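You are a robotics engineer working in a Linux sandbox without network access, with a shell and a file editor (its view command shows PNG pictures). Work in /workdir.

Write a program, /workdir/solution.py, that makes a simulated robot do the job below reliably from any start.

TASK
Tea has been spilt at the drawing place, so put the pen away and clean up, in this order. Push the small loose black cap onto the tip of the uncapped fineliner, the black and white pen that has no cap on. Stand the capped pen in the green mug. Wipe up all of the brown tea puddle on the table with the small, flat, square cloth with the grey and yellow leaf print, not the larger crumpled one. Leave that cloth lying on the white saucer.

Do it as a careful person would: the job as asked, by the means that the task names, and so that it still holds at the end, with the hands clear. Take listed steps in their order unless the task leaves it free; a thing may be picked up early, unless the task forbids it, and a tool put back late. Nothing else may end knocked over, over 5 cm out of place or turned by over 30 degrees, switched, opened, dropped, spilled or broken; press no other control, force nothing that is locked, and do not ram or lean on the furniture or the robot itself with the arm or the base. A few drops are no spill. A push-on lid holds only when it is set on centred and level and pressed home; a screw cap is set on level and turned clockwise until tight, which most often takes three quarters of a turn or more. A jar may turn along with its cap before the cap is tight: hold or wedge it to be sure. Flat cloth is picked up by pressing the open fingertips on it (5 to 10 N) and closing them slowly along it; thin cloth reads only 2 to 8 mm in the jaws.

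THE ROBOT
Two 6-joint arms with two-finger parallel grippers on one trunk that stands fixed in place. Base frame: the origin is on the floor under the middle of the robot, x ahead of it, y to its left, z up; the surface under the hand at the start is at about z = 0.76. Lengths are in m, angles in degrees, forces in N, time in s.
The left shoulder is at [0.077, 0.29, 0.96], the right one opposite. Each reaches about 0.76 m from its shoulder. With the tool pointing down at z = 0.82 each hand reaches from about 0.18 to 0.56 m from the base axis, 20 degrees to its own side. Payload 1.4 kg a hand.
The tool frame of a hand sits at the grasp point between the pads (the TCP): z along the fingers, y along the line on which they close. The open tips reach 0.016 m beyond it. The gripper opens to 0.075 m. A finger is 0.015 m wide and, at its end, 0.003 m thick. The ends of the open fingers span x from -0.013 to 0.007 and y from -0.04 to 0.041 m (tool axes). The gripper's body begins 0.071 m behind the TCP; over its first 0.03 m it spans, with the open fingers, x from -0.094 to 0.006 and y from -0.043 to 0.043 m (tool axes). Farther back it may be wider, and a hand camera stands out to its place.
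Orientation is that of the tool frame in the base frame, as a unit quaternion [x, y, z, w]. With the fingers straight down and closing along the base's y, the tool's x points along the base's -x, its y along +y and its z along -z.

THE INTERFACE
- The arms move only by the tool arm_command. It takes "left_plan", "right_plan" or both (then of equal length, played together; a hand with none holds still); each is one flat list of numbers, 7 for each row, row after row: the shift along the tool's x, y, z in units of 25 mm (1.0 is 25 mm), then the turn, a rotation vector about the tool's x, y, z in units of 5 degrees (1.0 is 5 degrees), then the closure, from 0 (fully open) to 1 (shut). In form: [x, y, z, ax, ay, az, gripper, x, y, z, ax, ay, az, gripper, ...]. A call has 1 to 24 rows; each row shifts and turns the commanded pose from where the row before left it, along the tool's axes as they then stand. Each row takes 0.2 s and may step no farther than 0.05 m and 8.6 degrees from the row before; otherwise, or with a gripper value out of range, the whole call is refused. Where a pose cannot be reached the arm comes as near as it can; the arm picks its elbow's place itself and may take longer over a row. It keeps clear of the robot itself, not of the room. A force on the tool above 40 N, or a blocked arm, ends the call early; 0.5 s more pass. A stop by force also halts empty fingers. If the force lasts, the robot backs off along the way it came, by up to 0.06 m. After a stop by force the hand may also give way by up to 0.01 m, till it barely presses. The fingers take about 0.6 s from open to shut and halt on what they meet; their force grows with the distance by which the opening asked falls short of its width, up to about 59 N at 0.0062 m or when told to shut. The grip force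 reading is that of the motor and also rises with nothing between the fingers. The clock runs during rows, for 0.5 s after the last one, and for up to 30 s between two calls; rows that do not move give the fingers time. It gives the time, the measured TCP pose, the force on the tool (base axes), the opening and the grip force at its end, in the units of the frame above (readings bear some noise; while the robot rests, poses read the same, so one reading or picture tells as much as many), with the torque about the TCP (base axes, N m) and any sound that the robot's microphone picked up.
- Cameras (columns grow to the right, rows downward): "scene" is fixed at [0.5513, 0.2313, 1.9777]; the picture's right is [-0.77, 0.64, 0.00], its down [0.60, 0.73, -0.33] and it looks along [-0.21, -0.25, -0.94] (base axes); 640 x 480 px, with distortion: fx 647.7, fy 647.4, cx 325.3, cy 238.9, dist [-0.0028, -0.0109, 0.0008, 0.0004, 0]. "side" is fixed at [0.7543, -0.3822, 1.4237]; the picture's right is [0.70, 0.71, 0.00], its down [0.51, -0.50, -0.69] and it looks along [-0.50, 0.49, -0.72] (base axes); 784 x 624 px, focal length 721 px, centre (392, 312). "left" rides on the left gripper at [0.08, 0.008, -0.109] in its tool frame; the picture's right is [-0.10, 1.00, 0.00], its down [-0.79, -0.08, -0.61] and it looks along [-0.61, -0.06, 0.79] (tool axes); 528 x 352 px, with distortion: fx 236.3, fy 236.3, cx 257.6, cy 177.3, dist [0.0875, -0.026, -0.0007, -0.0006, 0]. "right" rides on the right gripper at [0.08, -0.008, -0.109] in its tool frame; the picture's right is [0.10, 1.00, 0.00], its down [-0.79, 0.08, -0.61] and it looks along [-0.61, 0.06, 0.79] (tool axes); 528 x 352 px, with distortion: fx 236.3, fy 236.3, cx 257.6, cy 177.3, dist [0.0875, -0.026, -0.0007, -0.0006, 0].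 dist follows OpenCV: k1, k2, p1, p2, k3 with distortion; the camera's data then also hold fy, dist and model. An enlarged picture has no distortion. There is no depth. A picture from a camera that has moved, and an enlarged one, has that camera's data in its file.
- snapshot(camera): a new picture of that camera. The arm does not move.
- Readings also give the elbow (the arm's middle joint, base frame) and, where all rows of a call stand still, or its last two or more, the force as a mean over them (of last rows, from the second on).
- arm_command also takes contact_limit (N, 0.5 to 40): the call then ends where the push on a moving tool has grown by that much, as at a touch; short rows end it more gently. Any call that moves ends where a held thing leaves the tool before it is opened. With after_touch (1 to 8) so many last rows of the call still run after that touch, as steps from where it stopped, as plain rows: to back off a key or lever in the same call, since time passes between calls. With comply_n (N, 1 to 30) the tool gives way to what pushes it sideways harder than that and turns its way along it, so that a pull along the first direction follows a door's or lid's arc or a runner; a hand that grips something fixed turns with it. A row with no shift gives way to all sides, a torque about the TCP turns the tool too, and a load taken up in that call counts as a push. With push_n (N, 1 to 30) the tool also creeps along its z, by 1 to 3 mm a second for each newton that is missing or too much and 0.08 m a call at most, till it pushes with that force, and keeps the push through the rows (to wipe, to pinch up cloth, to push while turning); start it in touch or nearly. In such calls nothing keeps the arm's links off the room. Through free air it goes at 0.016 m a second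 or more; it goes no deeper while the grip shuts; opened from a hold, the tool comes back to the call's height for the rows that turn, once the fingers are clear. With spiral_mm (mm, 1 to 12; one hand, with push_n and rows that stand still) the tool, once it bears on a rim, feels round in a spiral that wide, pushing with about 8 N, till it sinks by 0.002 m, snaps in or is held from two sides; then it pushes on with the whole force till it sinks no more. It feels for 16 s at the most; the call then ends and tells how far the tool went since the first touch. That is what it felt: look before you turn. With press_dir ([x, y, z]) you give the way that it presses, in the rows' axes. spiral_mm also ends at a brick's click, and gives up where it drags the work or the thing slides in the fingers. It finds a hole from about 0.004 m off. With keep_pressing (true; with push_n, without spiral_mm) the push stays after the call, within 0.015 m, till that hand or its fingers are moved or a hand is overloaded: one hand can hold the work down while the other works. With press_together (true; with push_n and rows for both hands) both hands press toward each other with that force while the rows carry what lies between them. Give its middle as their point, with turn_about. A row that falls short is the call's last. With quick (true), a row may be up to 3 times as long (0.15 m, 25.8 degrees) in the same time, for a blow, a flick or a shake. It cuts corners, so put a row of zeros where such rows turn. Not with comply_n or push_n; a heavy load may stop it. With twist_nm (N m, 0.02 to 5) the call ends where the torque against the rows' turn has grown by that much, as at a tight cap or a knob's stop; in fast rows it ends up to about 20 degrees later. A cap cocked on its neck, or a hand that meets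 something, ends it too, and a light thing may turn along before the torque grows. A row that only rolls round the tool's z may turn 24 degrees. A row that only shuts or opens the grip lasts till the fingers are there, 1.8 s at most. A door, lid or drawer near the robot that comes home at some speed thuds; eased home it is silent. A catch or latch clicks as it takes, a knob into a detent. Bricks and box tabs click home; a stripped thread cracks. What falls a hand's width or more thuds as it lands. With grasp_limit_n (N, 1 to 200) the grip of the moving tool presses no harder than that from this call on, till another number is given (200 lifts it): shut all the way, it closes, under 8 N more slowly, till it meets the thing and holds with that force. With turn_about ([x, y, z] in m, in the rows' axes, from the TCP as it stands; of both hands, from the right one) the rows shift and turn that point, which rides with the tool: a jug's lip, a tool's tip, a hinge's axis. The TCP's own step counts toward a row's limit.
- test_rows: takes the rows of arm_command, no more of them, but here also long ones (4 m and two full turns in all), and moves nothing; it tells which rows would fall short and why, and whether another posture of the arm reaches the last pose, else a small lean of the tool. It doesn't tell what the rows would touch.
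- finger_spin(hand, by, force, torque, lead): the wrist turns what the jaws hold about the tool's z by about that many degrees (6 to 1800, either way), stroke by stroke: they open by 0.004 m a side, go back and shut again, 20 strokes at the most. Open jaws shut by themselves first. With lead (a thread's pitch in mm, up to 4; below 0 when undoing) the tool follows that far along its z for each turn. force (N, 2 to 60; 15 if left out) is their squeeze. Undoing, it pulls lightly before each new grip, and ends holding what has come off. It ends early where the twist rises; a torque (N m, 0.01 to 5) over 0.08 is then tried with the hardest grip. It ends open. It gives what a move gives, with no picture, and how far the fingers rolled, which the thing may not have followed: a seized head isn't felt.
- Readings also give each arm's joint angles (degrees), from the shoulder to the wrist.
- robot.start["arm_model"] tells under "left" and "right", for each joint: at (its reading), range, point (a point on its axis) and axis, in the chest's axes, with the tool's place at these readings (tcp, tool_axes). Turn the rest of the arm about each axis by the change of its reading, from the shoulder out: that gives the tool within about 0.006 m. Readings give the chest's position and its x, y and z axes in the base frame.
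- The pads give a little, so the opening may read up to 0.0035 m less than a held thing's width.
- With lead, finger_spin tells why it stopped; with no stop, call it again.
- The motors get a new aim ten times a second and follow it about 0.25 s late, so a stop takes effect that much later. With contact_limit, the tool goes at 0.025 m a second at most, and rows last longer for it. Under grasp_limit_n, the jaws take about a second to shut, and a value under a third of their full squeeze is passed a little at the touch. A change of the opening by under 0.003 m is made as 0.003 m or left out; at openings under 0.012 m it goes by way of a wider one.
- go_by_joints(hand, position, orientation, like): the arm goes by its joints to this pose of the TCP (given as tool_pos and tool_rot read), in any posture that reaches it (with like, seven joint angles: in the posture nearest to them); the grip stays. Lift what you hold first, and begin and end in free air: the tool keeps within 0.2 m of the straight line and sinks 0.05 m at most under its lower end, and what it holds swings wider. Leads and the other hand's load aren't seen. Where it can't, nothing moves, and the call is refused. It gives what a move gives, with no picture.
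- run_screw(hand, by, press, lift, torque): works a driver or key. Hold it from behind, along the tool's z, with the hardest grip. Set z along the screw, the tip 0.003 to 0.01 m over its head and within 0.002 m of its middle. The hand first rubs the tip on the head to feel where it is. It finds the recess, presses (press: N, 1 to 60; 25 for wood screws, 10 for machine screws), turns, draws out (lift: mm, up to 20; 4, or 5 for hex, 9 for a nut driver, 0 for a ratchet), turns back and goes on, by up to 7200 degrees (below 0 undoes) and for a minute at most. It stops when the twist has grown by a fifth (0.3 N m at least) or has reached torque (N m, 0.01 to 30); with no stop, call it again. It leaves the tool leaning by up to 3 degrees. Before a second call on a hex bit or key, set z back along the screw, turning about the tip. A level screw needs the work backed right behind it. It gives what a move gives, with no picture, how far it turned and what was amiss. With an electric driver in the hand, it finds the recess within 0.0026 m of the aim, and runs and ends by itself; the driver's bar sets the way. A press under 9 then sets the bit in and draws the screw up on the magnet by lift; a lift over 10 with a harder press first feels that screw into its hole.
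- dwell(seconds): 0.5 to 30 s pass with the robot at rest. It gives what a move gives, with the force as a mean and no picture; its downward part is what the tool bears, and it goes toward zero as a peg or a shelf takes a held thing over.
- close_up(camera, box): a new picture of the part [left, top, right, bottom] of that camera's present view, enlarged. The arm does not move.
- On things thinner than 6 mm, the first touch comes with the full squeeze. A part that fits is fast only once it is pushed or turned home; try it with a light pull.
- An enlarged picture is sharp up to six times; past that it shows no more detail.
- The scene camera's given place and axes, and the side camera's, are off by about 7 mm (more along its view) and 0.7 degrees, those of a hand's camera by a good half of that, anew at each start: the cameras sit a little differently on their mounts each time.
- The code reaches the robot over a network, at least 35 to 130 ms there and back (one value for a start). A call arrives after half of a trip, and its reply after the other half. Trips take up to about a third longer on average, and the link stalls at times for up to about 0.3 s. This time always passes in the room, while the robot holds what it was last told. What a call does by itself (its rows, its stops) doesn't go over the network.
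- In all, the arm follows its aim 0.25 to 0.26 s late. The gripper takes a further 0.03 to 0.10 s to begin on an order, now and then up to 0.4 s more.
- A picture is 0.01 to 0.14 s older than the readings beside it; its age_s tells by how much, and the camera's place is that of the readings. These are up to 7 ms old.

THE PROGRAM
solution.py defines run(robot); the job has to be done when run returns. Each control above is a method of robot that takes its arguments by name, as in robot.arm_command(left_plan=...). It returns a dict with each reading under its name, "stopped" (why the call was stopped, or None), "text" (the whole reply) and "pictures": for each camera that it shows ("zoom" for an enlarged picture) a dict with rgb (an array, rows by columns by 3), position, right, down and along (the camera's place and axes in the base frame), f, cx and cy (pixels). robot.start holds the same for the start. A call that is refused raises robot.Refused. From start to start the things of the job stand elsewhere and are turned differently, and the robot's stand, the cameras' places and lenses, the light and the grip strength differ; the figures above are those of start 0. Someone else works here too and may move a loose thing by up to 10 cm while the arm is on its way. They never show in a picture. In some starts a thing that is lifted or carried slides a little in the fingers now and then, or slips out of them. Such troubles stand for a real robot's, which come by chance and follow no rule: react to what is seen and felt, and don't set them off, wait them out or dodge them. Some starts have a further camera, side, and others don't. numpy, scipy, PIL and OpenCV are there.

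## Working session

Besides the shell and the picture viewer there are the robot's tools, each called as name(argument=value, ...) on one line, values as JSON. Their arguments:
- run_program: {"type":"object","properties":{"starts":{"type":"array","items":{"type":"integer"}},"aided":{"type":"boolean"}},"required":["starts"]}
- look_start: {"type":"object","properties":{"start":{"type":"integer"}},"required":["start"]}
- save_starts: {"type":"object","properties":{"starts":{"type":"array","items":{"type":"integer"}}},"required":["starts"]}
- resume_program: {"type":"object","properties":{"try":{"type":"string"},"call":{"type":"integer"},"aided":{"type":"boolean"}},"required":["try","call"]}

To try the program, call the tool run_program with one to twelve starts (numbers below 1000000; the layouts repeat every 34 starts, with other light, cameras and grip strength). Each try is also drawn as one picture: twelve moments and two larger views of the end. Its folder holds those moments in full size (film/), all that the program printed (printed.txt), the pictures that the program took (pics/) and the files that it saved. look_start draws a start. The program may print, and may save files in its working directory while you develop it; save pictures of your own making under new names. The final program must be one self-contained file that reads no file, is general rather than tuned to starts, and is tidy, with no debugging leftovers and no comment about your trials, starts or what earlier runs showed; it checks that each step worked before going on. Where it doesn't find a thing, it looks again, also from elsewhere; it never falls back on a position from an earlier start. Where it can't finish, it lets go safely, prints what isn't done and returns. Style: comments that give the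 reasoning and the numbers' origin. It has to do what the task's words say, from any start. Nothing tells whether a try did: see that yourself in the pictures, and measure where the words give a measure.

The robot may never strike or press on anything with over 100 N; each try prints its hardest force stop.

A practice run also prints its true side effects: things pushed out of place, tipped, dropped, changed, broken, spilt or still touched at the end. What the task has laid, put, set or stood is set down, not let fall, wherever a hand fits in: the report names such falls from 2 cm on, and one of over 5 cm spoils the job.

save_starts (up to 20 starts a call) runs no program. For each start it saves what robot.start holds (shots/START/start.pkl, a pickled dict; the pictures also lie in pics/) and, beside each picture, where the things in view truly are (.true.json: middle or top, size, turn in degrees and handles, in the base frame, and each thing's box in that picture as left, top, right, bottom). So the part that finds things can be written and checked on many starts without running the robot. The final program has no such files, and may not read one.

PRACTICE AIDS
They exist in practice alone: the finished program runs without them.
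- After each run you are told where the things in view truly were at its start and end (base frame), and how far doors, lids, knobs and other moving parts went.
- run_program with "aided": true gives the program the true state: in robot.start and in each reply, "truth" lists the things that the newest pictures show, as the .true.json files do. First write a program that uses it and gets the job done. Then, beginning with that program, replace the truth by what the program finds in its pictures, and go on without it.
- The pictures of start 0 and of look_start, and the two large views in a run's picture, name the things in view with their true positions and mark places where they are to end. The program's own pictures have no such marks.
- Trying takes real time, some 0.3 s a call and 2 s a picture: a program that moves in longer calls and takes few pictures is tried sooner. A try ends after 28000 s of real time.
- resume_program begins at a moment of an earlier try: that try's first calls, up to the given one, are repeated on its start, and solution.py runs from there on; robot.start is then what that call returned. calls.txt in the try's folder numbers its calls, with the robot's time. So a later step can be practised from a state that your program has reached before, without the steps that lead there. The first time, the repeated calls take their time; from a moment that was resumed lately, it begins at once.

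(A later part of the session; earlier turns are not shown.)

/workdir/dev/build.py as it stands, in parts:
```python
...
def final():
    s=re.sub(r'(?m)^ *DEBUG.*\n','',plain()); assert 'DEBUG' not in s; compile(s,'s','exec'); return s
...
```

```bash
cd /workdir && cat src/h_room.py
```

```text
# ---------------------------------------------------------------------------------- room to move

FINGERTIP = np.array([0.004, 0.0, 0.016])       # in the tool's frame: what touches the table first
HOVER = 0.06                                    # a hand arrives this far above its work
TILT = np.radians(28)                           # the pen enters its cap at this slant
MOVED = 0.10                                    # how far someone may have moved a thing

# Spheres (tool x, y, z, radius) that cover the hand.  For the fingers, y is a share of the opening.
FINGER_SPHERES = np.array([(-0.002, 0.5, 0.008, 0.009), (-0.008, 0.5, -0.008, 0.016), (-0.022, 0.35, -0.035, 0.026)])
GRIPPER_SPHERES = np.array([(x, y, -0.07, 0.02) for x in (-0.078, -0.044, -0.01) for y in (-0.028, 0, 0.028)]
                           + [(-0.06, 0, -0.05, 0.022), (-0.043, 0, -0.11, 0.033), (-0.043, 0, -0.15, 0.035),
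                              (0.02, 0, -0.12, 0.01), (0.05, 0, -0.12, 0.012), (0.08, 0, -0.12, 0.02)])
SHOULDER_PLATE = np.array([(0.06, 0.0, 0.84), (0.125, 0.5, 0.033)])     # middle and half sizes


class Body:
    """Spheres round a hand, its load and its arm, for a stack of postures."""

    def __init__(self, hand, joints, opening=None, loaded=True):
        error = hand.misreading.at(hand.joints)
        poses, points, _ = hand.arm.chain(joints)
        self.hand, self.poses, self.leeway = hand, twisted(poses, error), hand.arm.leeway(joints)
        opening = hand.opening if opening is None else opening
        fingers = FINGER_SPHERES[:, None] * [[1, -opening, 1, 1], [1, opening, 1, 1]]
        tips = [fingers[0], fingers[1]]
        if loaded and hand.load:
            tips.append(np.column_stack([hand.load.at(np.linspace(0, hand.load.length, 6)),
                                         np.full(6, hand.load.radius)]))
        spheres = np.vstack(tips + [fingers[2], GRIPPER_SPHERES])
        shoulder, elbow, wrist, wrist_end = np.moveaxis(points[..., 1:5, :] + error[:3], -2, 0)
        links = np.stack([wrist_end, *np.linspace(wrist, elbow, 6), *np.linspace(elbow, shoulder, 5)[1:3]], axis=-2)
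        self.centres = np.concatenate([apply(self.poses[..., None, :, :], spheres[:, :3]), links], axis=-2)
        self.radii = np.append(spheres[:, 3], np.full(links.shape[-2], 0.045))
        self.heights = self.centres[..., 2] - TABLE_Z - self.radii
        self.rest = slice(sum(map(len, tips)), None)        # the spheres that have no business at the table

    @classmethod
    def at(cls, hand, poses, **options):
        """The same for tool poses; those out of reach get a leeway below zero."""
        joints, miss = hand.arm.solve(twisted(poses, -hand.misreading.at(hand.joints)), hand.arm.home)
        body = cls(hand, joints, **options)
        body.leeway = np.where(miss < 0.001, body.leeway, -50 * miss)
        return body

    def gap_to(self, other):
        apart = np.linalg.norm(self.centres[..., :, None, :] - other.centres[..., None, :, :], axis=-1)
        return (apart - self.radii[:, None] - other.radii).min(axis=(-2, -1))

    def gap_to_post(self, foot, radius, height):
        beside = np.linalg.norm(self.centres[..., :2] - foot[:2], axis=-1) - radius
        above = self.centres[..., 2] - TABLE_Z - height
        outside = np.hypot(np.maximum(beside, 0), np.maximum(above, 0))
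        return (outside + np.minimum(np.maximum(beside, above), 0) - self.radii).min(axis=-1)

    def gap_to_sight(self, point, camera, spheres=slice(None)):
        """How clear of this body the line of sight from a point to a camera is."""
        ray = unit(camera - point)[..., None, :]
        offsets = self.centres - point[..., None, :]
        along = np.maximum(np.sum(offsets * ray, axis=-1, keepdims=True), 0)
        return (np.linalg.norm(offsets - along * ray, axis=-1) - self.radii)[..., spheres].min(axis=-1)


def search(limits, rate, count=400):
    """Rate random tries within the limits, and narrow the search round the best.

    `rate` gives two lists of marks: for what must be, and for what should be.  A mark is 0 at the
    limit and 1 where there is enough.  Gives the best try and its worst mark of the first kind.
    """
    low, high = np.transpose(limits)
    tries = RANDOM.uniform(low, high, (count, len(low)))
    for narrowing in (0.12, 0.06, 0.03, 0.0):
        must, should = (np.array([np.reshape(mark, (len(tries), -1)).min(axis=1) for mark in marks])
                        for marks in rate(tries))
        order = np.argsort(np.sum(6 * np.maximum(1 - must, 0) ** 2, axis=0) + np.sum(np.clip(1 - should, 0, 2) ** 2, axis=0))
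        DEBUG['marks'] = (must[:, order[0]].round(2), should[:, order[0]].round(2), tries[order[0]])
        elite = tries[order[:10]]
        drawn = np.repeat(elite, count // 30, axis=0)
        tries = np.vstack([elite, np.clip(drawn + RANDOM.normal(0, narrowing * (high - low), drawn.shape), low, high)])
    return elite[0], must[:, order[0]].min()


def middle_of(place):
    """The middle of a thing's place, whichever form that has."""
    if isinstance(place, Rod):
        return place.middle
    return place.foot if isinstance(place, Mug) else np.reshape(place, (-1, 3)).mean(axis=0)


def holding(load, front, heading, rise, roll):
    """Tool poses that put a held rod's front there, pointing that way and rolled about its axis."""
    axis, side = rising(heading, rise), level(heading + np.pi / 2)
    across = side * np.cos(roll)[..., None] + np.cross(axis, side) * np.sin(roll)[..., None]
    return placed(basis(axis, across) @ basis(load.axis, np.array([0.0, 1.0, 0.0])).T, load.front, front)


class Room:
    """Knows what the hands must keep clear of, and chooses poses and ways that do."""

    # Whatever else is on the table is taken to be low on this side of the job's things, or they
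    # would be out of reach, and of any height beyond them.
    CLUTTER = 0.06
    ENOUGH = 0.2        # a plan with a worse mark than this is not carried out

    def __init__(self, rig, eyes):
        self.rig, self.eyes = rig, eyes
        self.places = {}                # by name: where each thing on the table was last seen
        self.doubted = set()            # the names of those that have been moved since
        self.stood_pen = None           # the way that the pen leans in the mug
        self.met = []                   # where the cap hand's camera was at earlier meetings
        self.far = WORK_AREA[1]         # how far ahead the job's things lie

    def posts(self):
        """Upright cylinders (name, foot, radius, height) round the things that stand up."""
        mug, saucer, cap = (self.places.get(name) for name in ("mug", "saucer", "cap"))
        posts = []
        if mug is not None:
            posts += [("mug", mug.foot, MUG_RADIUS, MUG_HEIGHT)]
            posts += [("mug", mug.foot + reach * mug.handle, 0.012, MUG_HEIGHT - 0.01) for reach in (0.05, 0.065)]
            if self.stood_pen is not None:
                posts += [("mug", mug.foot + MUG_RADIUS * self.stood_pen, 0.025, MUG_HEIGHT + 0.03)]
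        if saucer is not None:
            posts += [("saucer", saucer, SAUCER_RADIUS, SAUCER_HEIGHT)]
        if cap is not None and cap.stands:
            posts += [("cap", cap.front, 2 * ROD_RADIUS, CAP_LENGTH)]
        return [(name, foot, radius + MOVED * (name in self.doubted), height) for name, foot, radius, height in posts]

    def without_arms(self, view):
        """The scene camera's view with the arms masked out: a camera's bracket looks much like a pen."""
        mask = np.zeros(view.rgb.shape[:2], np.uint8)
        for body in (Body(hand, hand.joints) for hand in self.rig.hands):
            for centre, radius in zip(body.centres, body.radii):
                cv2.circle(mask, view.project(centre).astype(int).tolist(),
                           int((radius + 0.012) / view.pixel_size(centre)), 1, cv2.FILLED)
        view.hidden = mask > 0
        return view

    def survey(self):
        return self.without_arms(self.eyes.survey())

    def close(self, point, reach):
        return self.without_arms(self.eyes.close("scene", point, reach))

    def marks(self, body, but=None, other=None):
        """Marks for reach and for the gaps to table, robot and things; and two for the gaps to clutter."""
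        other = other or Body(self.rig.other(body.hand), self.rig.other(body.hand).joints)
        outside = np.maximum(np.abs(body.centres - SHOULDER_PLATE[0]) - SHOULDER_PLATE[1], 0)
        gaps = [body.heights[..., body.rest].min(axis=-1), (np.linalg.norm(outside, axis=-1) - body.radii).min(axis=-1),
                body.gap_to(other)]
        gaps += [body.gap_to_post(*post) for name, *post in self.posts() if name != but]
        bare = self.eyes.map.bare_under(body.centres)
        low = np.maximum(bare - body.radii, body.heights - self.CLUTTER)[..., body.rest]
        tall = np.maximum(bare, self.far - body.centres[..., 0]) - body.radii
        return [body.leeway, np.min(gaps, axis=0) / 0.025], [1 + low / 0.06, 0.7 + tall / 0.08]

    def free_under(self, points):
        """How far the table is bare and dry all round the spots under these points."""
        free = self.eyes.map.bare_under(points)
        for name, place in self.places.items():
            radius = 0.02 if name == "cap" else 0.055
            free = np.minimum(free, np.linalg.norm((points - middle_of(place))[..., :2], axis=-1) - radius)
        return np.maximum(free, 0)

    def over_bare_wood(self, hand, poses):
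        """A mark for what lies under the load, should it slip out."""
        ends = hand.load.at(np.array([0, 0.5, 1]) * hand.load.length)
        return self.free_under(apply(poses[..., None, :, :], ends)).mean(axis=-1) / 0.06

    def travel(self, hand, target, but=None):
        """Go to the target by a way that is clear, short and low: a bulge on the straight way in joints."""
        goal = hand.joints_for(target)
        parts = np.linspace(0, 1, 17)[1:-1, None]

        def way(bulge):
            return hand.joints + parts * (goal - hand.joints) + np.sin(np.pi * parts) ** 0.7 * bulge[..., None, :]

        def rate(tries):
            body = Body(hand, way(tries))
            (reach, gap), should = self.marks(body, but)
            lowest = body.heights.min(axis=-1)
            should += [np.minimum(gap, 1).mean(axis=1), 1 - np.linalg.norm(tries, axis=1) / 1.5]
            if "mug" in self.places:        # it may be moved while the hand is on its way
                wide = body.gap_to_post(self.places["mug"].foot, MUG_RADIUS + MOVED, MUG_HEIGHT)
                should += [np.minimum(0.8 + wide / 0.05, 1).mean(axis=1)]
            if hand.load:
                should += [np.minimum(self.over_bare_wood(hand, body.poses), 1).mean(axis=1), 1.2 - lowest / 0.3]
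            return [3 * reach, gap, lowest / 0.03], should
        bulge, mark = search(np.multiply.outer([0.35, 0.45, 0.45, 0.5, 0.3, 0.3], [-1, 1]), rate, 200)
        if mark < -0.3:
            raise Trouble(f"the {hand.name} hand finds no clear way")
        hand.follow(np.vstack([way(bulge), goal]))

    def axes_for(self, hand, spots, headings, leans=(10, 42), lean=20, rolls=(0, 0), liked=None, but=None, **options):
        """Tool axes with which the fingertips can be at all the spots and above them, and their mark."""
        spots = np.vstack([spots, spots + HOVER * UP])

        def axes(tries):
            heading, leaning, roll = np.transpose(tries)
            return turn(level(heading) * np.radians(roll)[..., None]) @ pointing_down(heading, leaning)

        def rate(tries):
            must, should = self.marks(Body.at(hand, placed(axes(tries)[:, None], FINGERTIP, spots), **options), but)
            should += list(1 - np.abs(tries - [np.mean(headings), lean, 0]).T / [[8], [40], [40]])
            return must, should + ([liked(tries[:, 0])] if liked else [])
        best, mark = search([headings, leans, rolls], rate, 150)
        return axes(best), mark

    def aside(self, hand, point):
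        """A pose in which a loaded hand waits low over bare wood.  It leaves what lies round the
        point in the scene camera's sight, and room for the other hand to work there."""
        camera, other = self.eyes.camera("scene").position, self.rig.other(hand)
        worker = Body.at(other, placed(pointing_down(other.bearing(point), 25), FINGERTIP, point))

        def poses(tries):
            x, y, height, heading, lean = np.transpose(tries)
            return pose_of(pointing_down(heading, lean), np.stack([x, y, TABLE_Z + height], axis=-1))

        def rate(tries):
            body = Body.at(hand, poses(tries))
            must, should = self.marks(body)
            lowest = body.heights.min(axis=-1)
            should += [self.over_bare_wood(hand, body.poses), 1.2 - lowest / 0.2, body.gap_to(worker) / 0.04,
                       np.min([body.gap_to_sight(spot, camera) for spot in circle(point, 0.05, 6)], axis=0) / 0.03,
                       1 - np.linalg.norm(body.poses[:, :3, 3] - hand.pose[:3, 3], axis=1) / 0.6]
            return must + [lowest / 0.035], should
        return poses(search([(0.25, self.far - 0.07), (-0.42, 0.36), (0.05, 0.2), (-2.0, 2.0), (0, 45)], rate, 2000)[0])

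    def meeting(self, pen_hand, cap_hand):
        """Poses in which the hands hold the pen's tip 4 cm before the cap's mouth, and their mark.

        The cap hand's camera and the scene camera have to see that from clearly different sides,
        against bare wood, and from elsewhere than at a meeting that failed.
        """
        scene = self.eyes.camera("scene").position

        def pen_poses(tries, depth=0.0, tilt=0.0):
            heading, rise, roll, _ = np.transpose(tries)[3:]
            return holding(pen_hand.load, tries[..., :3] + depth * rising(heading, rise), heading, rise - tilt, roll)

        def cap_poses(tries):
            heading, rise, _, roll = np.transpose(tries)[3:]
            return holding(cap_hand.load, tries[..., :3], heading + np.pi, -rise, roll)

        def rate(tries):
            mouth, axis = tries[:, :3], rising(tries[:, 3], tries[:, 4])
            cap = Body.at(cap_hand, cap_poses(tries), loaded=False)
            entering, *others = (Body.at(pen_hand, pen_poses(tries, depth, tilt), loaded=False) for depth, tilt
                                 in ((0.0, TILT), (-0.04, TILT), (-0.02, 0.0), (PEN_SHOULDER, 0.0)))
            must, should = self.marks(cap)
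            for pen in (entering, *others):
                must += self.marks(pen, other=cap)[0] + [pen.heights / 0.04]
            eye = (cap.poses @ cap_hand.mount)[:, :3, 3]
            planes = [np.cross(unit(camera - mouth), axis) for camera in (eye, scene)]
            should += [np.linalg.norm(np.cross(*planes), axis=1) / 0.6, -unit(mouth - eye)[:, 2] / 0.3 - 1]
            for point in (mouth + 0.012 * axis, mouth - 0.01 * axis, mouth - 0.04 * axis):
                should += [body.gap_to_sight(point, scene, body.rest) / 0.015 for body in (entering, cap)]
                should += [self.eyes.map.bare_behind(point, camera) / 0.012 - 0.5 for camera in (eye, scene)]
            should += [self.over_bare_wood(body.hand, body.poses) for body in (entering, cap)]
            should += [0.4 + np.linalg.norm(eye - earlier, axis=1) / 0.1 for earlier in self.met]
            return must, should
        best, mark = search([(0.30, 0.48), (-0.10, 0.12), (TABLE_Z + 0.07, TABLE_Z + 0.15),
                             *np.radians([(-115, -40), (5, 45), (-60, 60), (-150, 150)])], rate, 1500)
        self.met.append(apply(cap_poses(best), cap_hand.mount[:3, 3]))
        return pen_poses(best, -0.04, TILT), cap_poses(best), mark

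    def into_mug(self, hand):
        """Poses with the pen's foot over the mug and on its floor, and their mark.

        The pen is set down leaning, as it will come to rest, so that it has little left to topple.
        """
        mug = self.places["mug"].foot
        to_puddle = unit(middle_of(self.places.get("puddle", MIDDLE)) - mug)       # leave that side free

        def poses(tries):
            heading, slant, roll = np.transpose(tries)
            return [holding(hand.load, foot, heading, slant - np.pi / 2, roll)
                    for foot in (mug + (MUG_HEIGHT + 0.03) * UP, mug + MUG_FLOOR * UP + 0.014 * level(heading))]

        def rate(tries):
            over, inside = poses(tries)
            must, should = self.marks(Body.at(hand, over))
            must += [1.5 * mark for mark in self.marks(Body.at(hand, inside, opening=0.04, loaded=False))[0]]
            return must, should + [tries[:, 1] / np.radians(20), 0.7 + 0.3 * level(tries[:, 0]) @ to_puddle]
        best, mark = search(np.radians([(-180, 180), (8, 20), (-180, 180)]), rate, 1000)
        return *poses(best), mark

    def onto_table(self, hand, heading):
        """A pose that sets the load down on bare wood: a cap that stood upright again, all else flat."""
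        upright = hand.holds == "cap" and hand.load.axis[2] > 0.8

        def poses(tries):
            x, y, way, rise, roll = np.transpose(tries)
            front = np.stack([x, y, TABLE_Z + hand.load.radius * np.cos(rise)], axis=-1)
            return holding(hand.load, front + level(way) * np.cos(rise)[..., None] * hand.load.length / 2, way, rise, roll)

        def rate(tries):
            body = Body.at(hand, poses(tries))
            must, should = self.marks(body)
            must += [self.over_bare_wood(hand, body.poses), 1 + body.heights[:, :2] / 0.01]
            should += [1 - np.linalg.norm(tries[:, :2] - MIDDLE[:2], axis=1) / 0.2, 1 + (not upright) * tries[:, 3] / 0.3,
                       0.5 + 0.5 * np.cos(tries[:, 2] - heading)]
            return must, should
        rises = (-90, -90) if upright else (-25, 0)
        return poses(search([(0.28, 0.55), (-0.3, 0.3), *np.radians([(-180, 180), rises, (-180, 180)])], rate, 3000)[0])
```

```bash
cd /workdir && sed -n 1,330p src/j_job.py
```

```text
# ---------------------------------------------------------------------------------- looking and handling

OUTLINES = {"pen": WHOLE_PEN, "cap": WHOLE_CAP, "capped pen": CAPPED_PEN}
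# How far behind its front a lying rod is best taken: the part that has to go in stays free.
GRIPS = {"pen": 0.075, "cap": 0.028, "capped pen": CAPPED_LENGTH - 0.02}
STANDING_GRIP = 0.020       # the same for a standing cap
CLOTH_BUNDLE = Rod((-0.025, 0.0, 0.025), (-1.0, 0.0, 0.0), 0.05, 0.025)     # in the tool's frame


class Grasp:
    """A way of taking a rod from the table, so far behind its front.  `backward` has that end on
    the camera's side of the fingers."""

    def __init__(self, room, hand, name, rod, back, backward):
        self.hand, self.rod, self.back = hand, rod, back
        if rod.stands:
            headings = hand.bearing(rod.front) + np.radians([-105, 75])
        else:
            headings = np.repeat(heading_of(-rod.axis if backward else rod.axis), 2)
        self.axes, self.mark = room.axes_for(hand, rod.at(back), headings, (0, 38), 8 if backward else 20,
                                             but=name, opening=0.04, loaded=False)

    def pose(self, height=0.0):
        if self.rod.stands:     # the pads reach a little past the grip, and leave the mouth free
            return placed(self.axes, (0.0, 0.0, 0.012), self.rod.at(self.back) + height * UP)
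        return placed(self.axes, FINGERTIP, on_table(self.rod.at(self.back), height - 0.001))

    def outcome(self):
        """The hand as it would be with the rod in it."""
        return self.hand.supposing(self.rod.moved(np.linalg.inv(self.pose())))


class Worker:
    """Finds things, takes them up and sets them down."""

    def __init__(self, robot):
        self.rig = Rig(robot)
        self.eyes = Eyes(self.rig)
        self.room = Room(self.rig, self.eyes)
        self.places = self.room.places
        self.misjudged = set()          # things that seemed moved and were not

    def parking(self, hand):
        """Beside the table's near edge, out of every camera's way."""
        side = 1 if hand is self.rig.left else -1
        return pose_of(pointing_down(side * np.pi / 4), [0.2, side * 0.52, 0.97])

    def look_round(self):
        for hand in self.rig.hands:
            hand.go(self.parking(hand), 0.04)
        view = self.room.survey()
        self.eyes.draw_map(view)
        for name in ("pen", "cap", "mug", "saucer", "cloth", "puddle"):
            self.spot(name, view)
        self.room.far = 0.05 + max(middle_of(place)[0] for place in (MIDDLE, *self.places.values()))

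    def spot(self, name, view):
        """Whether the view shows the thing; if so, its place is noted."""
        place = FINDERS[name](view)
        if place is None:
            return False
        if name in self.room.doubted and np.linalg.norm(middle_of(place) - middle_of(self.places[name])) < 0.005:
            self.misjudged.add(name)
        self.places[name] = place
        self.room.doubted.discard(name)
        return True

    def travel(self, hand, target, but=None):
        """Rise clear of the table, and of a mug whose place is in doubt; then go to the target."""
        floor = 0.025 + (MUG_HEIGHT + 0.02) * ("mug" in self.room.doubted)
        lowest = Body(hand, hand.joints).heights.min()
        if lowest < floor:
            hand.withdraw((floor + 0.02 - lowest) * UP)
        self.room.travel(hand, target, but)

    def park(self, hand):
        if hand.closure > 0.7:          # should something be left in the fingers, do not carry it off the table
            hand.fingers(0.03)
        if np.linalg.norm(twist(hand.pose, self.parking(hand))) > 0.15:
            self.travel(hand, self.parking(hand))
            hand.fingers(FULL_OPENING)

    def make_way(self, hand, point):
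        if hand.holds:
            self.travel(hand, self.room.aside(hand, point))
        else:
            self.park(hand)

    def uncover(self, point):
        """Move the hands so that the scene camera sees all that lies round the point."""
        for hand in sorted(self.rig.hands, key=lambda hand: bool(hand.holds)):
            self.make_way(hand, point)

    def views(self, near):
        """One view of the table after another: from the scene camera, then from a free hand's."""
        self.uncover(near)
        yield self.room.survey()
        for hand in self.rig.hands:
            if hand.holds:
                self.travel(hand, self.room.aside(hand, on_table(hand.pose[:3, 3])))
                yield self.room.survey()
        for hand, side in zip(self.rig.hands, (1, -1)):
            if not hand.holds:
                for y in (0.25, 0.05):
                    spot = np.array([0.43, side * y, TABLE_Z + 0.18])
                    self.travel(hand, pose_of(pointing_down(hand.bearing(spot), 35), spot))
                    yield self.eyes.look(hand)
                self.park(hand)

    def find(self, name):
        """Where the thing is; it is looked for if that is not known."""
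        if name in self.room.doubted or name not in self.places:
            near = middle_of(self.places.get(name, MIDDLE))
            if not any(self.spot(name, view) for view in self.views(near)):
                raise Trouble(f"the {name} is nowhere to be seen")
        return self.places[name]

    def check_places(self, hand):
        """Look from the hand and from above.  Where bare wood shows in a thing's place, it was moved."""
        from_hand = self.eyes.look(hand)
        from_above = self.room.without_arms(self.eyes.whole("scene"))
        for name in ("mug", "saucer", "cloth"):
            if name not in self.places or name in self.room.doubted:
                continue
            middle = middle_of(self.places[name])
            if name == "mug":
                points = np.vstack([circle(middle + height * UP, MUG_RADIUS - 0.009) for height in (0.01, MUG_HEIGHT)])
            elif name == "saucer":
                points = circle(middle + SAUCER_HEIGHT * UP, SAUCER_RADIUS - 0.01)
            else:
                points = middle + 0.7 * (self.places[name][::37] - middle)
            views = [from_above] + [from_hand] * from_hand.located
            bare = max(self.eyes.map.shows_wood(view, points) for view in views)
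            DEBUG['bare'](name, bare)
            if bare > (0.3 if name in self.misjudged else 0.06):
                self.room.doubted.add(name)
                raise Trouble(f"the {name} has been moved")
        return from_hand

    def holder_of(self, name):
        return next((hand for hand in self.rig.hands if hand.holds == name), None)

    def lay_cloth(self, hand, spot, axes):
        self.travel(hand, placed(axes, FINGERTIP, spot + (HOVER + 0.02) * UP), but="saucer")
        self.check_places(hand)
        hand.go(placed(axes, FINGERTIP, spot + 0.015 * UP), 0.012)
        self.check_places(hand)
        hand.release(0.05, 8)
        hand.withdraw((HOVER + 0.02) * UP)

    def set_down(self, hand, heading=0.0):
        """Put what the hand holds on bare wood, a rod with about that heading, and park the hand."""
        if hand.holds:
            self.make_way(self.rig.other(hand), MIDDLE)
        if hand.holds == "cloth":
            spots = np.vstack([circle(MIDDLE, radius) for radius in (0.02, 0.04, 0.06, 0.08)])
            spot = spots[np.argmax(self.room.free_under(spots) - 0.2 * np.linalg.norm(spots - MIDDLE, axis=1))]
            axes, _ = self.room.axes_for(hand, spot + 0.02 * UP, hand.bearing(spot) + np.array([-1, 1]))
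            self.lay_cloth(hand, spot, axes)
        elif hand.holds:
            target = self.room.onto_table(hand, heading)
            self.travel(hand, shifted(target, 0.05 * UP))
            self.check_places(hand)
            hand.go(target, 0.008)
            hand.release(0.03)
            hand.withdraw(HOVER * UP)
        self.park(hand)

    def pick(self, name, grasp):
        """Take a rod.  On the way down the hand's camera checks twice that it is where it was."""
        hand = grasp.hand
        self.travel(hand, grasp.pose(HOVER))
        for height in (0.032, 0.0):
            view = self.check_places(hand) if height else self.eyes.look(hand)
            seen, contrast = OUTLINES[name].fit_on_table(grasp.rod, [view], 0.0015)
            DEBUG['pick'](self, hand, name, grasp.rod, seen, contrast, view)
            if contrast < SEEN or np.linalg.norm(seen.middle - grasp.rod.middle) > 0.012:
                self.room.doubted.add(name)
                raise Trouble(f"the {name} has been moved")
            grasp.rod = seen
            if height:
                hand.go(grasp.pose(height), 0.02, within=0.0015)
        hand.fingers(0.034)
        hand.go(grasp.pose(), 0.007, within=0.001 if name == "cap" else None)
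        del self.places[name]
        if name == "cap":       # close gently, or the first finger to arrive knocks it over
            hand.fingers(0.018)
            hand.fingers(0.0, grasp_limit_n=7)
        hand.fingers(0.0, grasp_limit_n=200)
        hand.fingers(0.0, 2)
        if not 0.006 < hand.opening < 0.0135:
            hand.release(0.034)
            raise Trouble(f"the fingers missed the {name}")
        held = grasp.rod.moved(np.linalg.inv(hand.pose))        # the fingers centre it between them
        hand.holds, hand.load = name, Rod(held.front * [1, 0, 1], held.axis * [1, 0, 1], held.length)
        hand.withdraw(0.045 * UP)

    def grasps(self, name, rod):
        """The ways in which the hands can take a rod: at its best place or, failing that, at others."""
        ends = [rod, rod.reversed()] if name == "capped pen" else [rod]     # either end may stand in the mug
        for backs in ([GRIPS[name]], rod.length * np.array([0.15, 0.5, 0.85])):
            ways = [(rod, STANDING_GRIP, False)] if rod.stands else list(itertools.product(ends, backs, (False, True)))
            grasps = [Grasp(self.room, hand, name, *way) for hand in self.rig.hands for way in ways]
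            if any(grasp.mark > Room.ENOUGH for grasp in grasps):
                return [grasp for grasp in grasps if grasp.mark > Room.ENOUGH]
        raise Trouble(f"the {name} lies out of reach")

    def fetch(self, name, serves, heading=0.0):
        """The hand that holds the rod in a way that `serves` the next step.

        If it cannot be taken up so, it is taken anyhow and laid in the middle, with that heading.
        """
        for _ in range(4):
            hand = self.holder_of(name)
            if hand and serves(hand):
                return hand
            if hand:
                self.set_down(hand, heading)
            rod = self.find(name)
            self.uncover(rod.middle)
            grasp = max(self.grasps(name, rod), key=lambda grasp: (serves(grasp.outcome()), not grasp.hand.holds, grasp.mark))
            self.set_down(grasp.hand)
            self.pick(name, grasp)
        raise Trouble(f"the {name} cannot be got into a good grip")


# ---------------------------------------------------------------------------------- capping

class Capping:
    """The left hand holds the pen and the right hand the cap.  Places and forces are given in the
    cap's axes: into it, downward, and across.

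    The pen's tip fits the mouth too closely to go in straight.  So it comes slanting down, and a
    little low; its upper edge dips into the mouth, and pushed upward it centres itself there.
    From that seat it can be brought in line and slid in.
    """

    AIM = np.array([-0.001, 0.0045, 0.0])       # the middle of the range from which it finds the seat
    SEAT = np.array([0.0034, 0.0014, 0.0])      # where pictures show the tip when it is seated
    BEARING = np.array([2.0, -1.2, 0.0])        # the force that keeps it there

    def __init__(self, worker):
        self.worker, self.rig, self.eyes = worker, worker.rig, worker.eyes
        self.left, self.right = self.rig.hands
        self.force, self.postures, self.leads = None, None, None

    def sight(self, hand, outline, views, spread):
        """Where the views show what the hand holds.  It may have slid, so look wider if need be."""
        for times in (1, 3):
            seen, contrast = outline.fit(hand.rod, views, hand.pose, times * np.array(spread))
            DEBUG['meet'](self, hand, outline, seen, contrast, views)
            if contrast > 2 * SEEN:
                break
        # Something dull behind it halves the contrast, which will do where the thing was expected.
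        if contrast < (SEEN / 2 if np.linalg.norm(seen.front - hand.rod.front) < 0.002 else SEEN):
            raise Trouble(f"the {hand.holds} is not seen where the hand should hold it")
        return seen

    def measure(self):
        """Learn how the pen and the cap lie in the hands, from two sides.  Gives the tip's place.

        Only their places relative to each other matter.  The cap rides with its hand's camera, and
        the scene camera's picture is laid onto the cap, so the hands' misreadings drop out.
        """
        left, right = self.rig.hands
        spot = (left.rod.at(0.03) + right.rod.at(0.01)) / 2
        reach = 0.035 + np.linalg.norm(left.rod.front - right.rod.front) / 2
        near, above = (self.eyes.close(camera, spot, reach) for camera in ("right", "scene"))
        right.feel(self.sight(right, CAP_FRONT, [near], [0.0005, 0.0007, 0.001, 0.01, 0.003, 0.01]))
        cap = self.sight(right, CAP_FRONT, [above], [0.0015, 0.0015, 0.0015, 0.005, 0.015, 0.005])
        above.position = above.position + right.rod.front - cap.front
        right.feel(Rod(right.rod.front, cap.axis, CAP_LENGTH))
        left.feel(self.sight(left, PEN_FRONT, [near, above], [0.002, 0.0015, 0.002, 0.01, 0.025, 0.01]))
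        DEBUG['tip'](self, 'seen')
        return self.tip

    @property
    def axes(self):
        return basis(-self.right.rod.axis, -UP)

    @property
    def tip(self):
        """Where the readings put the pen's tip."""
        return (self.left.rod.front - self.right.rod.front) @ self.axes

    def pen_pose(self, tilt, tip):
        """The left hand's pose with the pen so tilted, and its tip there."""
        rotation = swing(self.left.rod.axis, self.axes @ level(tilt)) @ self.left.pose[:3, :3]
        return placed(rotation, self.left.load.front, self.right.rod.front + self.axes @ tip)

    def brace(self):
        """Take the hands' postures, and their commands' leads, as those with no force between them."""
        self.force, self.postures = np.zeros(3), [hand.joints for hand in self.rig.hands]
        self.leads = [hand.command - hand.joints for hand in self.rig.hands]

    def press(self, forces, posture=None):
        """Rows in which pen and cap push on each other with these forces, while the pen goes to a posture."""
        postures = [self.postures[0] if posture is None else posture, self.postures[1]]
        ways = np.linspace(self.postures, postures, len(forces) + 1, axis=1)[:, 1:]
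        self.force, self.postures, forces = forces[-1], postures, forces @ self.axes.T
        self.rig.play({hand: np.clip(way + lead + hand.arm.give(way, hand.load.front, sign * forces),
                                     hand.arm.low, hand.arm.high)
                       for hand, way, lead, sign in zip(self.rig.hands, ways, self.leads, (1, -1))})

    def guide(self, tilt, tip, force):
        """Lead the pen to that tilt and place while the force goes over to a new one."""
        self.press(np.linspace(self.force, force, 9)[1:], self.left.joints_for(self.pen_pose(tilt, tip)))
        DEBUG['tip'](self, 'guided')

    def part(self):
        """Let the force off, and draw the pen back from the cap."""
        if self.force is not None:
            self.press(np.linspace(self.force, 0.0, 4)[1:], self.left.joints)
        self.force = None
        self.left.withdraw(max(self.tip[0] + 0.02, 0.005) * self.right.rod.axis, 0.008)

    def seat(self):
        """Aim, touch, and push the tip into its seat.  False if pictures do not show it there."""
        for short in (0.012, 0.003, 0.0, 0.0, 0.0):
            self.left.go(self.pen_pose(TILT, self.AIM - [short, 0, 0]), 0.01, within=0.0008)
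            miss = np.abs(self.measure() - self.AIM)
            if not short and np.all(miss < [0.002, 0.001, 0.001]):
                break
        self.brace()
        for push in (0.3, 2.0):
            self.guide(TILT, self.AIM + [0.003, 0, 0], (push, 0, 0))
        for _ in range(4):
            miss = self.measure() - self.SEAT
```

```bash
cd /workdir && sed -n 331,640p src/j_job.py
```

```text
            if np.linalg.norm(miss[1:]) < 0.0007 and miss[0] > -0.0012:
                return True
            if not (-0.0003 < miss[1] < 0.006 and abs(miss[2]) < 0.0012 + 1.5 * miss[1] and miss[0] < 0.002):
                return False        # from here it would slide off the rim
            self.guide(TILT, self.SEAT - miss * [0, 0.3, 0.5], self.BEARING)
        return False

    def slide_in(self):
        """Bring the seated pen in line and slide it in.  False if it goes astray."""
        for share in (2 / 3, 1 / 3, 0.0):
            self.guide(share * TILT, self.SEAT * [1, share, 0] + [0.003 * (1 - share), 0, 0], self.BEARING)
            if np.linalg.norm(self.tip[1:]) > 0.007:
                return False
        for _ in range(5):
            if np.linalg.norm(self.tip[1:]) > 0.006 or self.tip[0] > PEN_SHOULDER - 0.003:
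                break
            self.guide(0.0, self.tip * [1, 0, 0], (3, 0, 0))
        return np.linalg.norm(self.tip[1:]) < 0.005 and 0.010 < self.tip[0] < PEN_SHOULDER + 0.008

    def pulse(self, force):
        """Build a force up along the pen and let it off again, within one call: a call that ends
        with the joints wound up counts as blocked, and the robot's backing off would pull the cap off."""
        self.postures, self.leads = [hand.joints for hand in self.rig.hands], (0.0, 0.0)
        rise = np.append(np.linspace(0, force, 7)[1:], force)
        self.press(np.outer(np.append(rise, rise[::-1] - force / 6 * (np.arange(7) > 0)), (1, 0, 0)))
        DEBUG['tip'](self, 'pulse %g' % force)

    def snap(self):
        """Push the cap home.  It is fast if it is heard to snap, or if it withstands a light pull."""
        for force in (15, 22):
            self.rig.heard = ""
            self.pulse(force)
            if "snap" in self.rig.heard and "pop" not in self.rig.heard:
                return True
        depth = self.tip[0]
        self.pulse(-3.5)        # a loose cap slides at 2 N, a fast one holds over 5 N
        return self.tip[0] > max(depth, PEN_SHOULDER - 0.003) - 0.003

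    def join(self):
        """From 4 cm apart to the cap being fast."""
        self.measure()
        for _ in range(4):
            if self.seat() and self.slide_in() and self.snap():
                return
            DEBUG['say']('  entry failed', (self.tip * 1000).round(1))
            self.part()
        raise Trouble("the cap did not go on")


# ---------------------------------------------------------------------------------- the job

class Job(Worker):
    """The steps of the job.  Each can be begun again after Trouble, from whatever state that left."""

    def __init__(self, robot):
        super().__init__(robot)
        self.wet_view = None            # the puddle before it was first touched

    def cap_pen(self):
        def pen_serves(hand):       # it points away from the hand's camera, and well clear of the fingers
            return hand.name == "left" and hand.load.axis[0] < 0 and 0.065 < hand.load.front @ hand.load.axis < 0.095

        def cap_serves(hand):       # its mouth is in view of the hand's camera
            return hand.name == "right" and hand.load.axis[0] > -0.5 and hand.load.front @ hand.load.axis > 0.02

        left, right = self.rig.hands
        while (left.holds, right.holds) != ("pen", "cap") or not (pen_serves(left) and cap_serves(right)):
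            self.fetch("pen", pen_serves, left.bearing(MIDDLE))
            self.fetch("cap", cap_serves, right.bearing(MIDDLE) + np.pi)
        pen_pose, cap_pose, mark = self.room.meeting(left, right)
        DEBUG['fine_']('meeting', DEBUG['marks'])
        if mark < Room.ENOUGH:
            self.set_down(right)
            raise Trouble("the hands find no room to meet")
        if Body(left, left.joints).gap_to(Body.at(right, cap_pose)) < 0.03:
            self.travel(left, self.room.aside(left, on_table(cap_pose[:3, 3])))
        self.travel(right, cap_pose)
        right.go(cap_pose, within=0.002)
        self.check_places(right)
        self.travel(left, shifted(pen_pose, 0.02 * UP))
        self.eyes.look(left)
        left.go(pen_pose, 0.015)
        capping = Capping(self)
        try:
            capping.join()
        except Trouble:
            if left.holds and right.holds:
                capping.part()
                if len(self.room.met) % 2 == 0:     # another place has not helped, so change the grip
                    self.set_down(right)
            raise
        pen = left.rod.reversed()
        right.holds = "capped pen"
        right.feel(Rod(pen.front, pen.axis, CAPPED_LENGTH))
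        left.release(0.035)
        left.withdraw(-0.045 * left.pose[:3, 2])

    def pen_stands(self):
        """Whether the pen shows in the mug.  If it does not at first, the mug may have been moved."""
        for _ in range(2):
            foot = self.find("mug").foot
            self.uncover(foot)
            if pen_in_mug(self.room.close(foot + MUG_HEIGHT * UP, 0.07), foot):
                return True
            self.room.doubted.add("mug")
        return False

    def stand_pen(self):
        if not self.holder_of("capped pen") and self.pen_stands():
            return
        self.find("mug")
        hand = self.fetch("capped pen", lambda hand: self.room.into_mug(hand)[2] > Room.ENOUGH)
        self.set_down(self.rig.other(hand))
        over, inside, _ = self.room.into_mug(hand)
        DEBUG['fine_']('mug', DEBUG['marks'])
        self.travel(hand, over)
        self.check_places(hand)
        hand.go(over, 0.02, within=0.002)
        hand.go(inside, 0.012)
        self.check_places(hand)
        self.room.stood_pen = level(heading_of(-hand.rod.axis))
        hand.release(0.04)
        hand.withdraw(-0.05 * hand.pose[:3, 2])
        if not self.pen_stands():
            raise Trouble("the pen is not seen in the mug")

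    def plan_pinch(self, hand):
        """Best done square to the cloth's edges, which gives the shortest bundle."""
        points = self.places["cloth"]
        edge = np.radians(cv2.minAreaRect(points[:, :2].astype(np.float32))[2])
        spot = on_table(middle_of(points))
        return self.room.axes_for(hand, spot, hand.bearing(spot) + np.array([-1.2, 1.2]), but="saucer", opening=FULL_OPENING,
                                  liked=lambda heading: 0.85 + 0.15 * np.cos(4 * (heading - edge)))

    def plan_wipe(self, hand, points):
        middle = middle_of(points)
        rim = points[np.argmax(points @ circle(np.zeros(3), 1.0, 8).T, axis=0)]
        return self.room.axes_for(hand, middle + 0.8 * (rim - middle) + 0.005 * UP, hand.bearing(middle) + np.array([-1.5, 1.5]),
                                  rolls=(-20, 20), opening=0.007, loaded=False)

    def plan_laying(self, hand):
        spot = self.places["saucer"] + SAUCER_HEIGHT * UP
        return self.room.axes_for(hand, spot, hand.bearing(spot) + np.array([-1.5, 1.5]), but="saucer", opening=0.05)

    def pinch(self, hand):
        """Press the open fingertips on the cloth and draw them together slowly."""
        axes, _ = self.plan_pinch(hand)
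        spot = on_table(middle_of(self.places["cloth"]))
        self.travel(hand, placed(axes, FINGERTIP, spot + HOVER * UP))
        self.check_places(hand)
        hand.go(placed(axes, FINGERTIP, spot + 0.025 * UP), 0.02, within=0.0015)
        self.check_places(hand)
        hand.go(placed(axes, FINGERTIP, spot + 0.003 * UP), 0.008)
        del self.places["cloth"]
        resting = hand.command
        pressing = resting + hand.arm.give(hand.joints, FINGERTIP, -7 * UP)     # the task says 5 to 10 N
        self.rig.play({hand: np.linspace(resting, pressing, 6)[1:]})
        DEBUG['cloth'](self, hand, 'pressed')
        hand.fingers(0.0, 15, grasp_limit_n=200)
        DEBUG['cloth'](self, hand, 'shut')
        self.rig.play({hand: np.linspace(pressing, resting, 5)[1:]})
        if hand.opening < EMPTY:
            raise Trouble("the fingers did not gather the cloth")
        hand.holds, hand.load = "cloth", CLOTH_BUNDLE
        hand.withdraw(0.075 * UP)
        DEBUG['cloth'](self, hand, 'lifted')

    def take_cloth(self, *plans):
        """The hand with the cloth, which can carry out the first plan and, if it may be, the others."""
        for _ in range(3):
            hand = self.holder_of("cloth")
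            if hand and plans[0](hand)[1] > Room.ENOUGH:
                return hand
            for hand in self.rig.hands:     # a hand that cannot use the cloth passes it on by way of the table
                self.set_down(hand)
            self.find("cloth")
            marks = {hand: [plan(hand)[1] for plan in (self.plan_pinch, *plans)] for hand in self.rig.hands}
            DEBUG['fine_']('cloth marks', {h.name: np.round(m, 2) for h, m in marks.items()})
            hand = max(marks, key=lambda hand: (*(mark > Room.ENOUGH for mark in marks[hand]), min(marks[hand])))
            if marks[hand][0] < Room.ENOUGH:
                break
            self.pinch(hand)
        raise Trouble("the cloth cannot be brought to where it is needed")

    def rub(self, hand, points, slant):
        """Sweep the cloth over the points in strokes 12 mm apart, pressing lightly.  Gives its track."""
        axes, _ = self.plan_wipe(hand, points)
        DEBUG['fine_']('wipe', DEBUG['marks'])
        across = level(heading_of(axes[:, 1]) + slant)      # sideways the leaning fingers do not dig in
        ahead = np.cross(across, UP)
        lines = np.linspace((points @ ahead).max(), (points @ ahead).min(), 2 + int(np.ptp(points @ ahead) / 0.012))
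        corners = []
        for k, line in enumerate(lines):
            near = points[np.abs(points @ ahead - line) < 0.012] @ across
            if len(near):
                corners += [on_table(line * ahead + end * across, 0.005) for end in (near.min() - 0.005, near.max() + 0.005)[::(-1) ** k]]
        spots = np.vstack([np.linspace(a, b, 2 + int(np.linalg.norm(b - a) / 0.01))[1:] for a, b in zip(corners, corners[1:])])

        # Draw the spots that lie too near the mug, or too far off, toward the one that is easiest.
        def ease(spots):
            bodies = (Body.at(hand, placed(axes, FINGERTIP, spots + height * UP), loaded=False) for height in (0, HOVER))
            return np.min([self.room.marks(body)[0] for body in bodies], axis=(0, 1))
        easiest = spots[np.argmax(ease(spots))]
        if ease(easiest) < Room.ENOUGH:
            raise Trouble("some tea lies out of reach")
        drawn = spots + np.linspace(0, 1, 21)[:, None, None] * (easiest - spots)
        spots = drawn[np.argmax(ease(drawn) > Room.ENOUGH, axis=0), np.arange(len(spots))]
        self.travel(hand, placed(axes, FINGERTIP, spots[0] + HOVER * UP))
        self.check_places(hand)
        hand.go(placed(axes, FINGERTIP, spots[0]), 0.012)
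        postures = hand.joints_for(placed(axes, FINGERTIP, spots))
        going = np.gradient(spots, axis=0)
        forces = -4 * UP + 3 * going / np.maximum(np.linalg.norm(going, axis=1, keepdims=True), 0.004)
        forces *= np.minimum(np.minimum(np.arange(len(spots)) + 1, np.arange(len(spots))[::-1]) / 2, 1)[:, None]
        self.rig.play({hand: hand.led(postures) + hand.arm.give(postures, FINGERTIP, forces)})
        DEBUG['cloth'](self, hand, 'rubbed')
        hand.withdraw(HOVER * UP)
        return spots

    def wipe_tea(self):
        self.find("saucer")
        puddle = self.find("puddle")
        middle = middle_of(puddle)
        hand = self.take_cloth(lambda hand: self.plan_wipe(hand, middle + 0.3 * (puddle - middle)),
                               lambda hand: self.plan_wipe(hand, puddle), self.plan_laying)
        aside = self.room.aside(hand, middle)

        def look():
            self.travel(hand, aside)
            return self.room.close(middle, 0.10)

        def near(points, others, reach):
            return cKDTree(np.reshape(others, (-1, 3))[:, :2]).query(points[:, :2])[0] < reach

        if not self.wet_view:
            self.wet_view = look()
            self.spot("puddle", self.wet_view)          # it has had time to spread
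            puddle = self.places["puddle"]
        self.rub(hand, puddle, 0.0)
        wet, dry = tea_left(self.wet_view, look(), puddle), []
        DEBUG['wet'](self, wet, puddle)
        wider = middle + 1.3 * (puddle - middle)        # the first pass pushes some tea past the edges
        for count, slant in enumerate(np.radians([35, -35, 0, 35, -35])):
            track = self.rub(hand, wet if count else np.vstack([wet, wider]), slant)
            before, wet = wet, tea_left(self.wet_view, look(), puddle)
            DEBUG['wet'](self, wet, puddle)
            if len(wet) < 0.05 * len(puddle):           # a speck that rubbing does not change is in the wood
                dry += list(wet[near(wet, before, 0.003) & near(wet, track, 0.012)])
            wet = wet[~near(wet, dry, 0.003)]
            if len(wet) < 10:                           # square millimetres: less than one drop
                return
        raise Trouble("some tea is left")

    def cloth_lies(self):
        """Whether the cloth lies on the saucer, well within its rim."""
        saucer = self.find("saucer")
        off = np.linalg.norm(middle_of(self.find("cloth"))[:2] - saucer[:2])
        DEBUG['fine_']('cloth off the saucer by', off)
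        return off < 0.6 * SAUCER_RADIUS

    def leave_cloth(self):
        if not self.holder_of("cloth") and self.cloth_lies():
            return
        saucer = self.find("saucer")
        hand = self.take_cloth(self.plan_laying)
        self.lay_cloth(hand, saucer + 0.006 * UP, self.plan_laying(hand)[0])
        if not self.cloth_lies():
            raise Trouble("the cloth does not lie on the saucer")

    def let_go(self):
        for hand in sorted(self.rig.hands, key=lambda hand: bool(hand.holds)):
            self.set_down(hand)

    def attempt(self, name, step, times):
        """Whether the step got done.  Before each try, things that were moved are looked for."""
        for _ in range(times):
            try:
                for thing in sorted(self.room.doubted & {"mug", "saucer"}):
                    self.find(thing)
                step()
                return True
            except Exception as trouble:        # whatever it was, the hands must still end up safe
                DEBUG['trace'](trouble)
                print(f"While {name}, {trouble}.")
        return False


def run(robot):
    job = Job(robot)
    steps = {"capping the pen": job.cap_pen, "standing the pen in the mug": job.stand_pen,
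             "wiping up the tea": job.wipe_tea, "leaving the cloth on the saucer": job.leave_cloth}
    undone = list(steps)
    if job.attempt("looking round", job.look_round, 3):
        for name, step in steps.items():
            ready = step != job.stand_pen or "capping the pen" not in undone
            if ready and job.attempt(name, step, 6):
                undone.remove(name)
        job.attempt("letting go", job.let_go, 3)
        if not undone and not job.attempt("checking that the pen still stands", job.stand_pen, 3):
            undone.append("standing the pen in the mug")
            job.attempt("letting go", job.let_go, 3)
    print("Not done:", ", ".join(undone) or "nothing")
```

```bash
cd /workdir && python3 -c "
import sys; sys.path.insert(0,'dev'); import build
open('bak/final_026.py','w').write(build.final())" && grep -n '.\{111,\}' src/*.py | grep -v DEBUG | cut -d: -f1,2 | tr '\n' ' '; cat dev/dry.py | head -40
```

```text
src/b_map.py:10 src/b_map.py:11 src/c_rods.py:101 src/c_rods.py:129 src/d_find.py:58 src/d_find.py:70 src/d_find.py:75 src/d_find.py:77 src/d_find.py:78 src/d_find.py:105 src/f_arms.py:212 src/f_arms.py:251 src/f_arms.py:256 src/h_room.py:11 src/h_room.py:33 src/h_room.py:76 src/h_room.py:80 src/h_room.py:120 src/h_room.py:127 src/h_room.py:149 src/h_room.py:176 src/h_room.py:187 src/h_room.py:194 src/h_room.py:203 src/h_room.py:224 src/h_room.py:227 src/h_room.py:239 src/h_room.py:248 src/h_room.py:278 src/h_room.py:295 src/h_room.py:301 src/h_room.py:305 src/j_job.py:64 src/j_job.py:79 src/j_job.py:129 src/j_job.py:159 src/j_job.py:204 src/j_job.py:223 src/j_job.py:391 src/j_job.py:394 src/j_job.py:462 src/j_job.py:468 src/j_job.py:473 src/j_job.py:504 src/j_job.py:509 src/j_job.py:521 src/j_job.py:526 src/j_job.py:527 src/j_job.py:531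 src/j_job.py:544 # offline dry run of the whole flow with perception faked
import sys; sys.argv=[sys.argv[0]]+sys.argv[1:]
exec(open('/workdir/dev/sim.py').read().split("if __name__")[0])
for k in('located','pick','meet','tip','cloth','wet','bare'): DEBUG[k]=lambda *a:None
DEBUG['say']=print; DEBUG['trace']=lambda e:isinstance(e,Trouble) or print(traceback.format_exc()); DEBUG['fine_']=lambda *a:(print('   ',a[0],*([a[1][0],a[1][1].min(),a[1][2].round(2)] if isinstance(a[1],tuple) else a[1:])) if os.environ.get('V') else None)
TableMap.shows_wood=lambda s,v,p:0.0
Outline.fit=lambda s,rod,*a:(rod,0.6)
def dry(k,change=None):
    job,f=setup(k); e=job.eyes; world=dict(job.places)
    def look(h): v=e.camera(h.name); v.located=True; return v
    e.look=look; e.whole=e.camera; e.close=lambda n,*a:e.camera(n); e.survey=lambda *a:e.camera('scene')
    G=globals(); G['pen_in_mug']=lambda *a:job.room.stood_pen is not None; G['tea_left']=lambda *a:np.zeros((0,3))
    for n in FINDERS: FINDERS[n]=lambda v,n=n:world.get(n)
    old=Hand.release if not hasattr(Hand,'rel0') else Hand.rel0; Hand.rel0=old
    def release(h,*a):
        if h.holds=='cloth': world['cloth']=world['cloth']-world['cloth'].mean(0)+on_table(h.pose[:3,3])
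        elif h.holds:
            r=h.rod; ax=r.axis if r.stands else unit(r.axis*[1,1,0]); world[h.holds]=r if r.stands else Rod(on_table(r.middle,0.005)+ax*r.length/2,ax,r.length)
            if os.environ.get('V'): print('    released',h.holds,h.name,r.middle.round(3),r.axis.round(2))
        old(h,*a)
    Hand.release=release
    def join(c): c.measure(); c.left.go(c.pen_pose(TILT,c.AIM)); c.brace(); c.guide(0.0,np.array([0.023,0,0]),(0,0,0)); c.pulse(15); return True
    Capping.join=join; job.world=world
    if change: change(job)
    return job
def whole(job):
    out=[]
    for s in(job.cap_pen,job.stand_pen,job.wipe_tea,job.leave_cloth,job.let_go): t=time.time(); out.append('%s %.0f'%(job.attempt(s.__name__,s,2),time.time()-t))
    return out
if __name__=='__main__':
    for k in sys.argv[1:]: print(k,whole(dry(int(k))))
```

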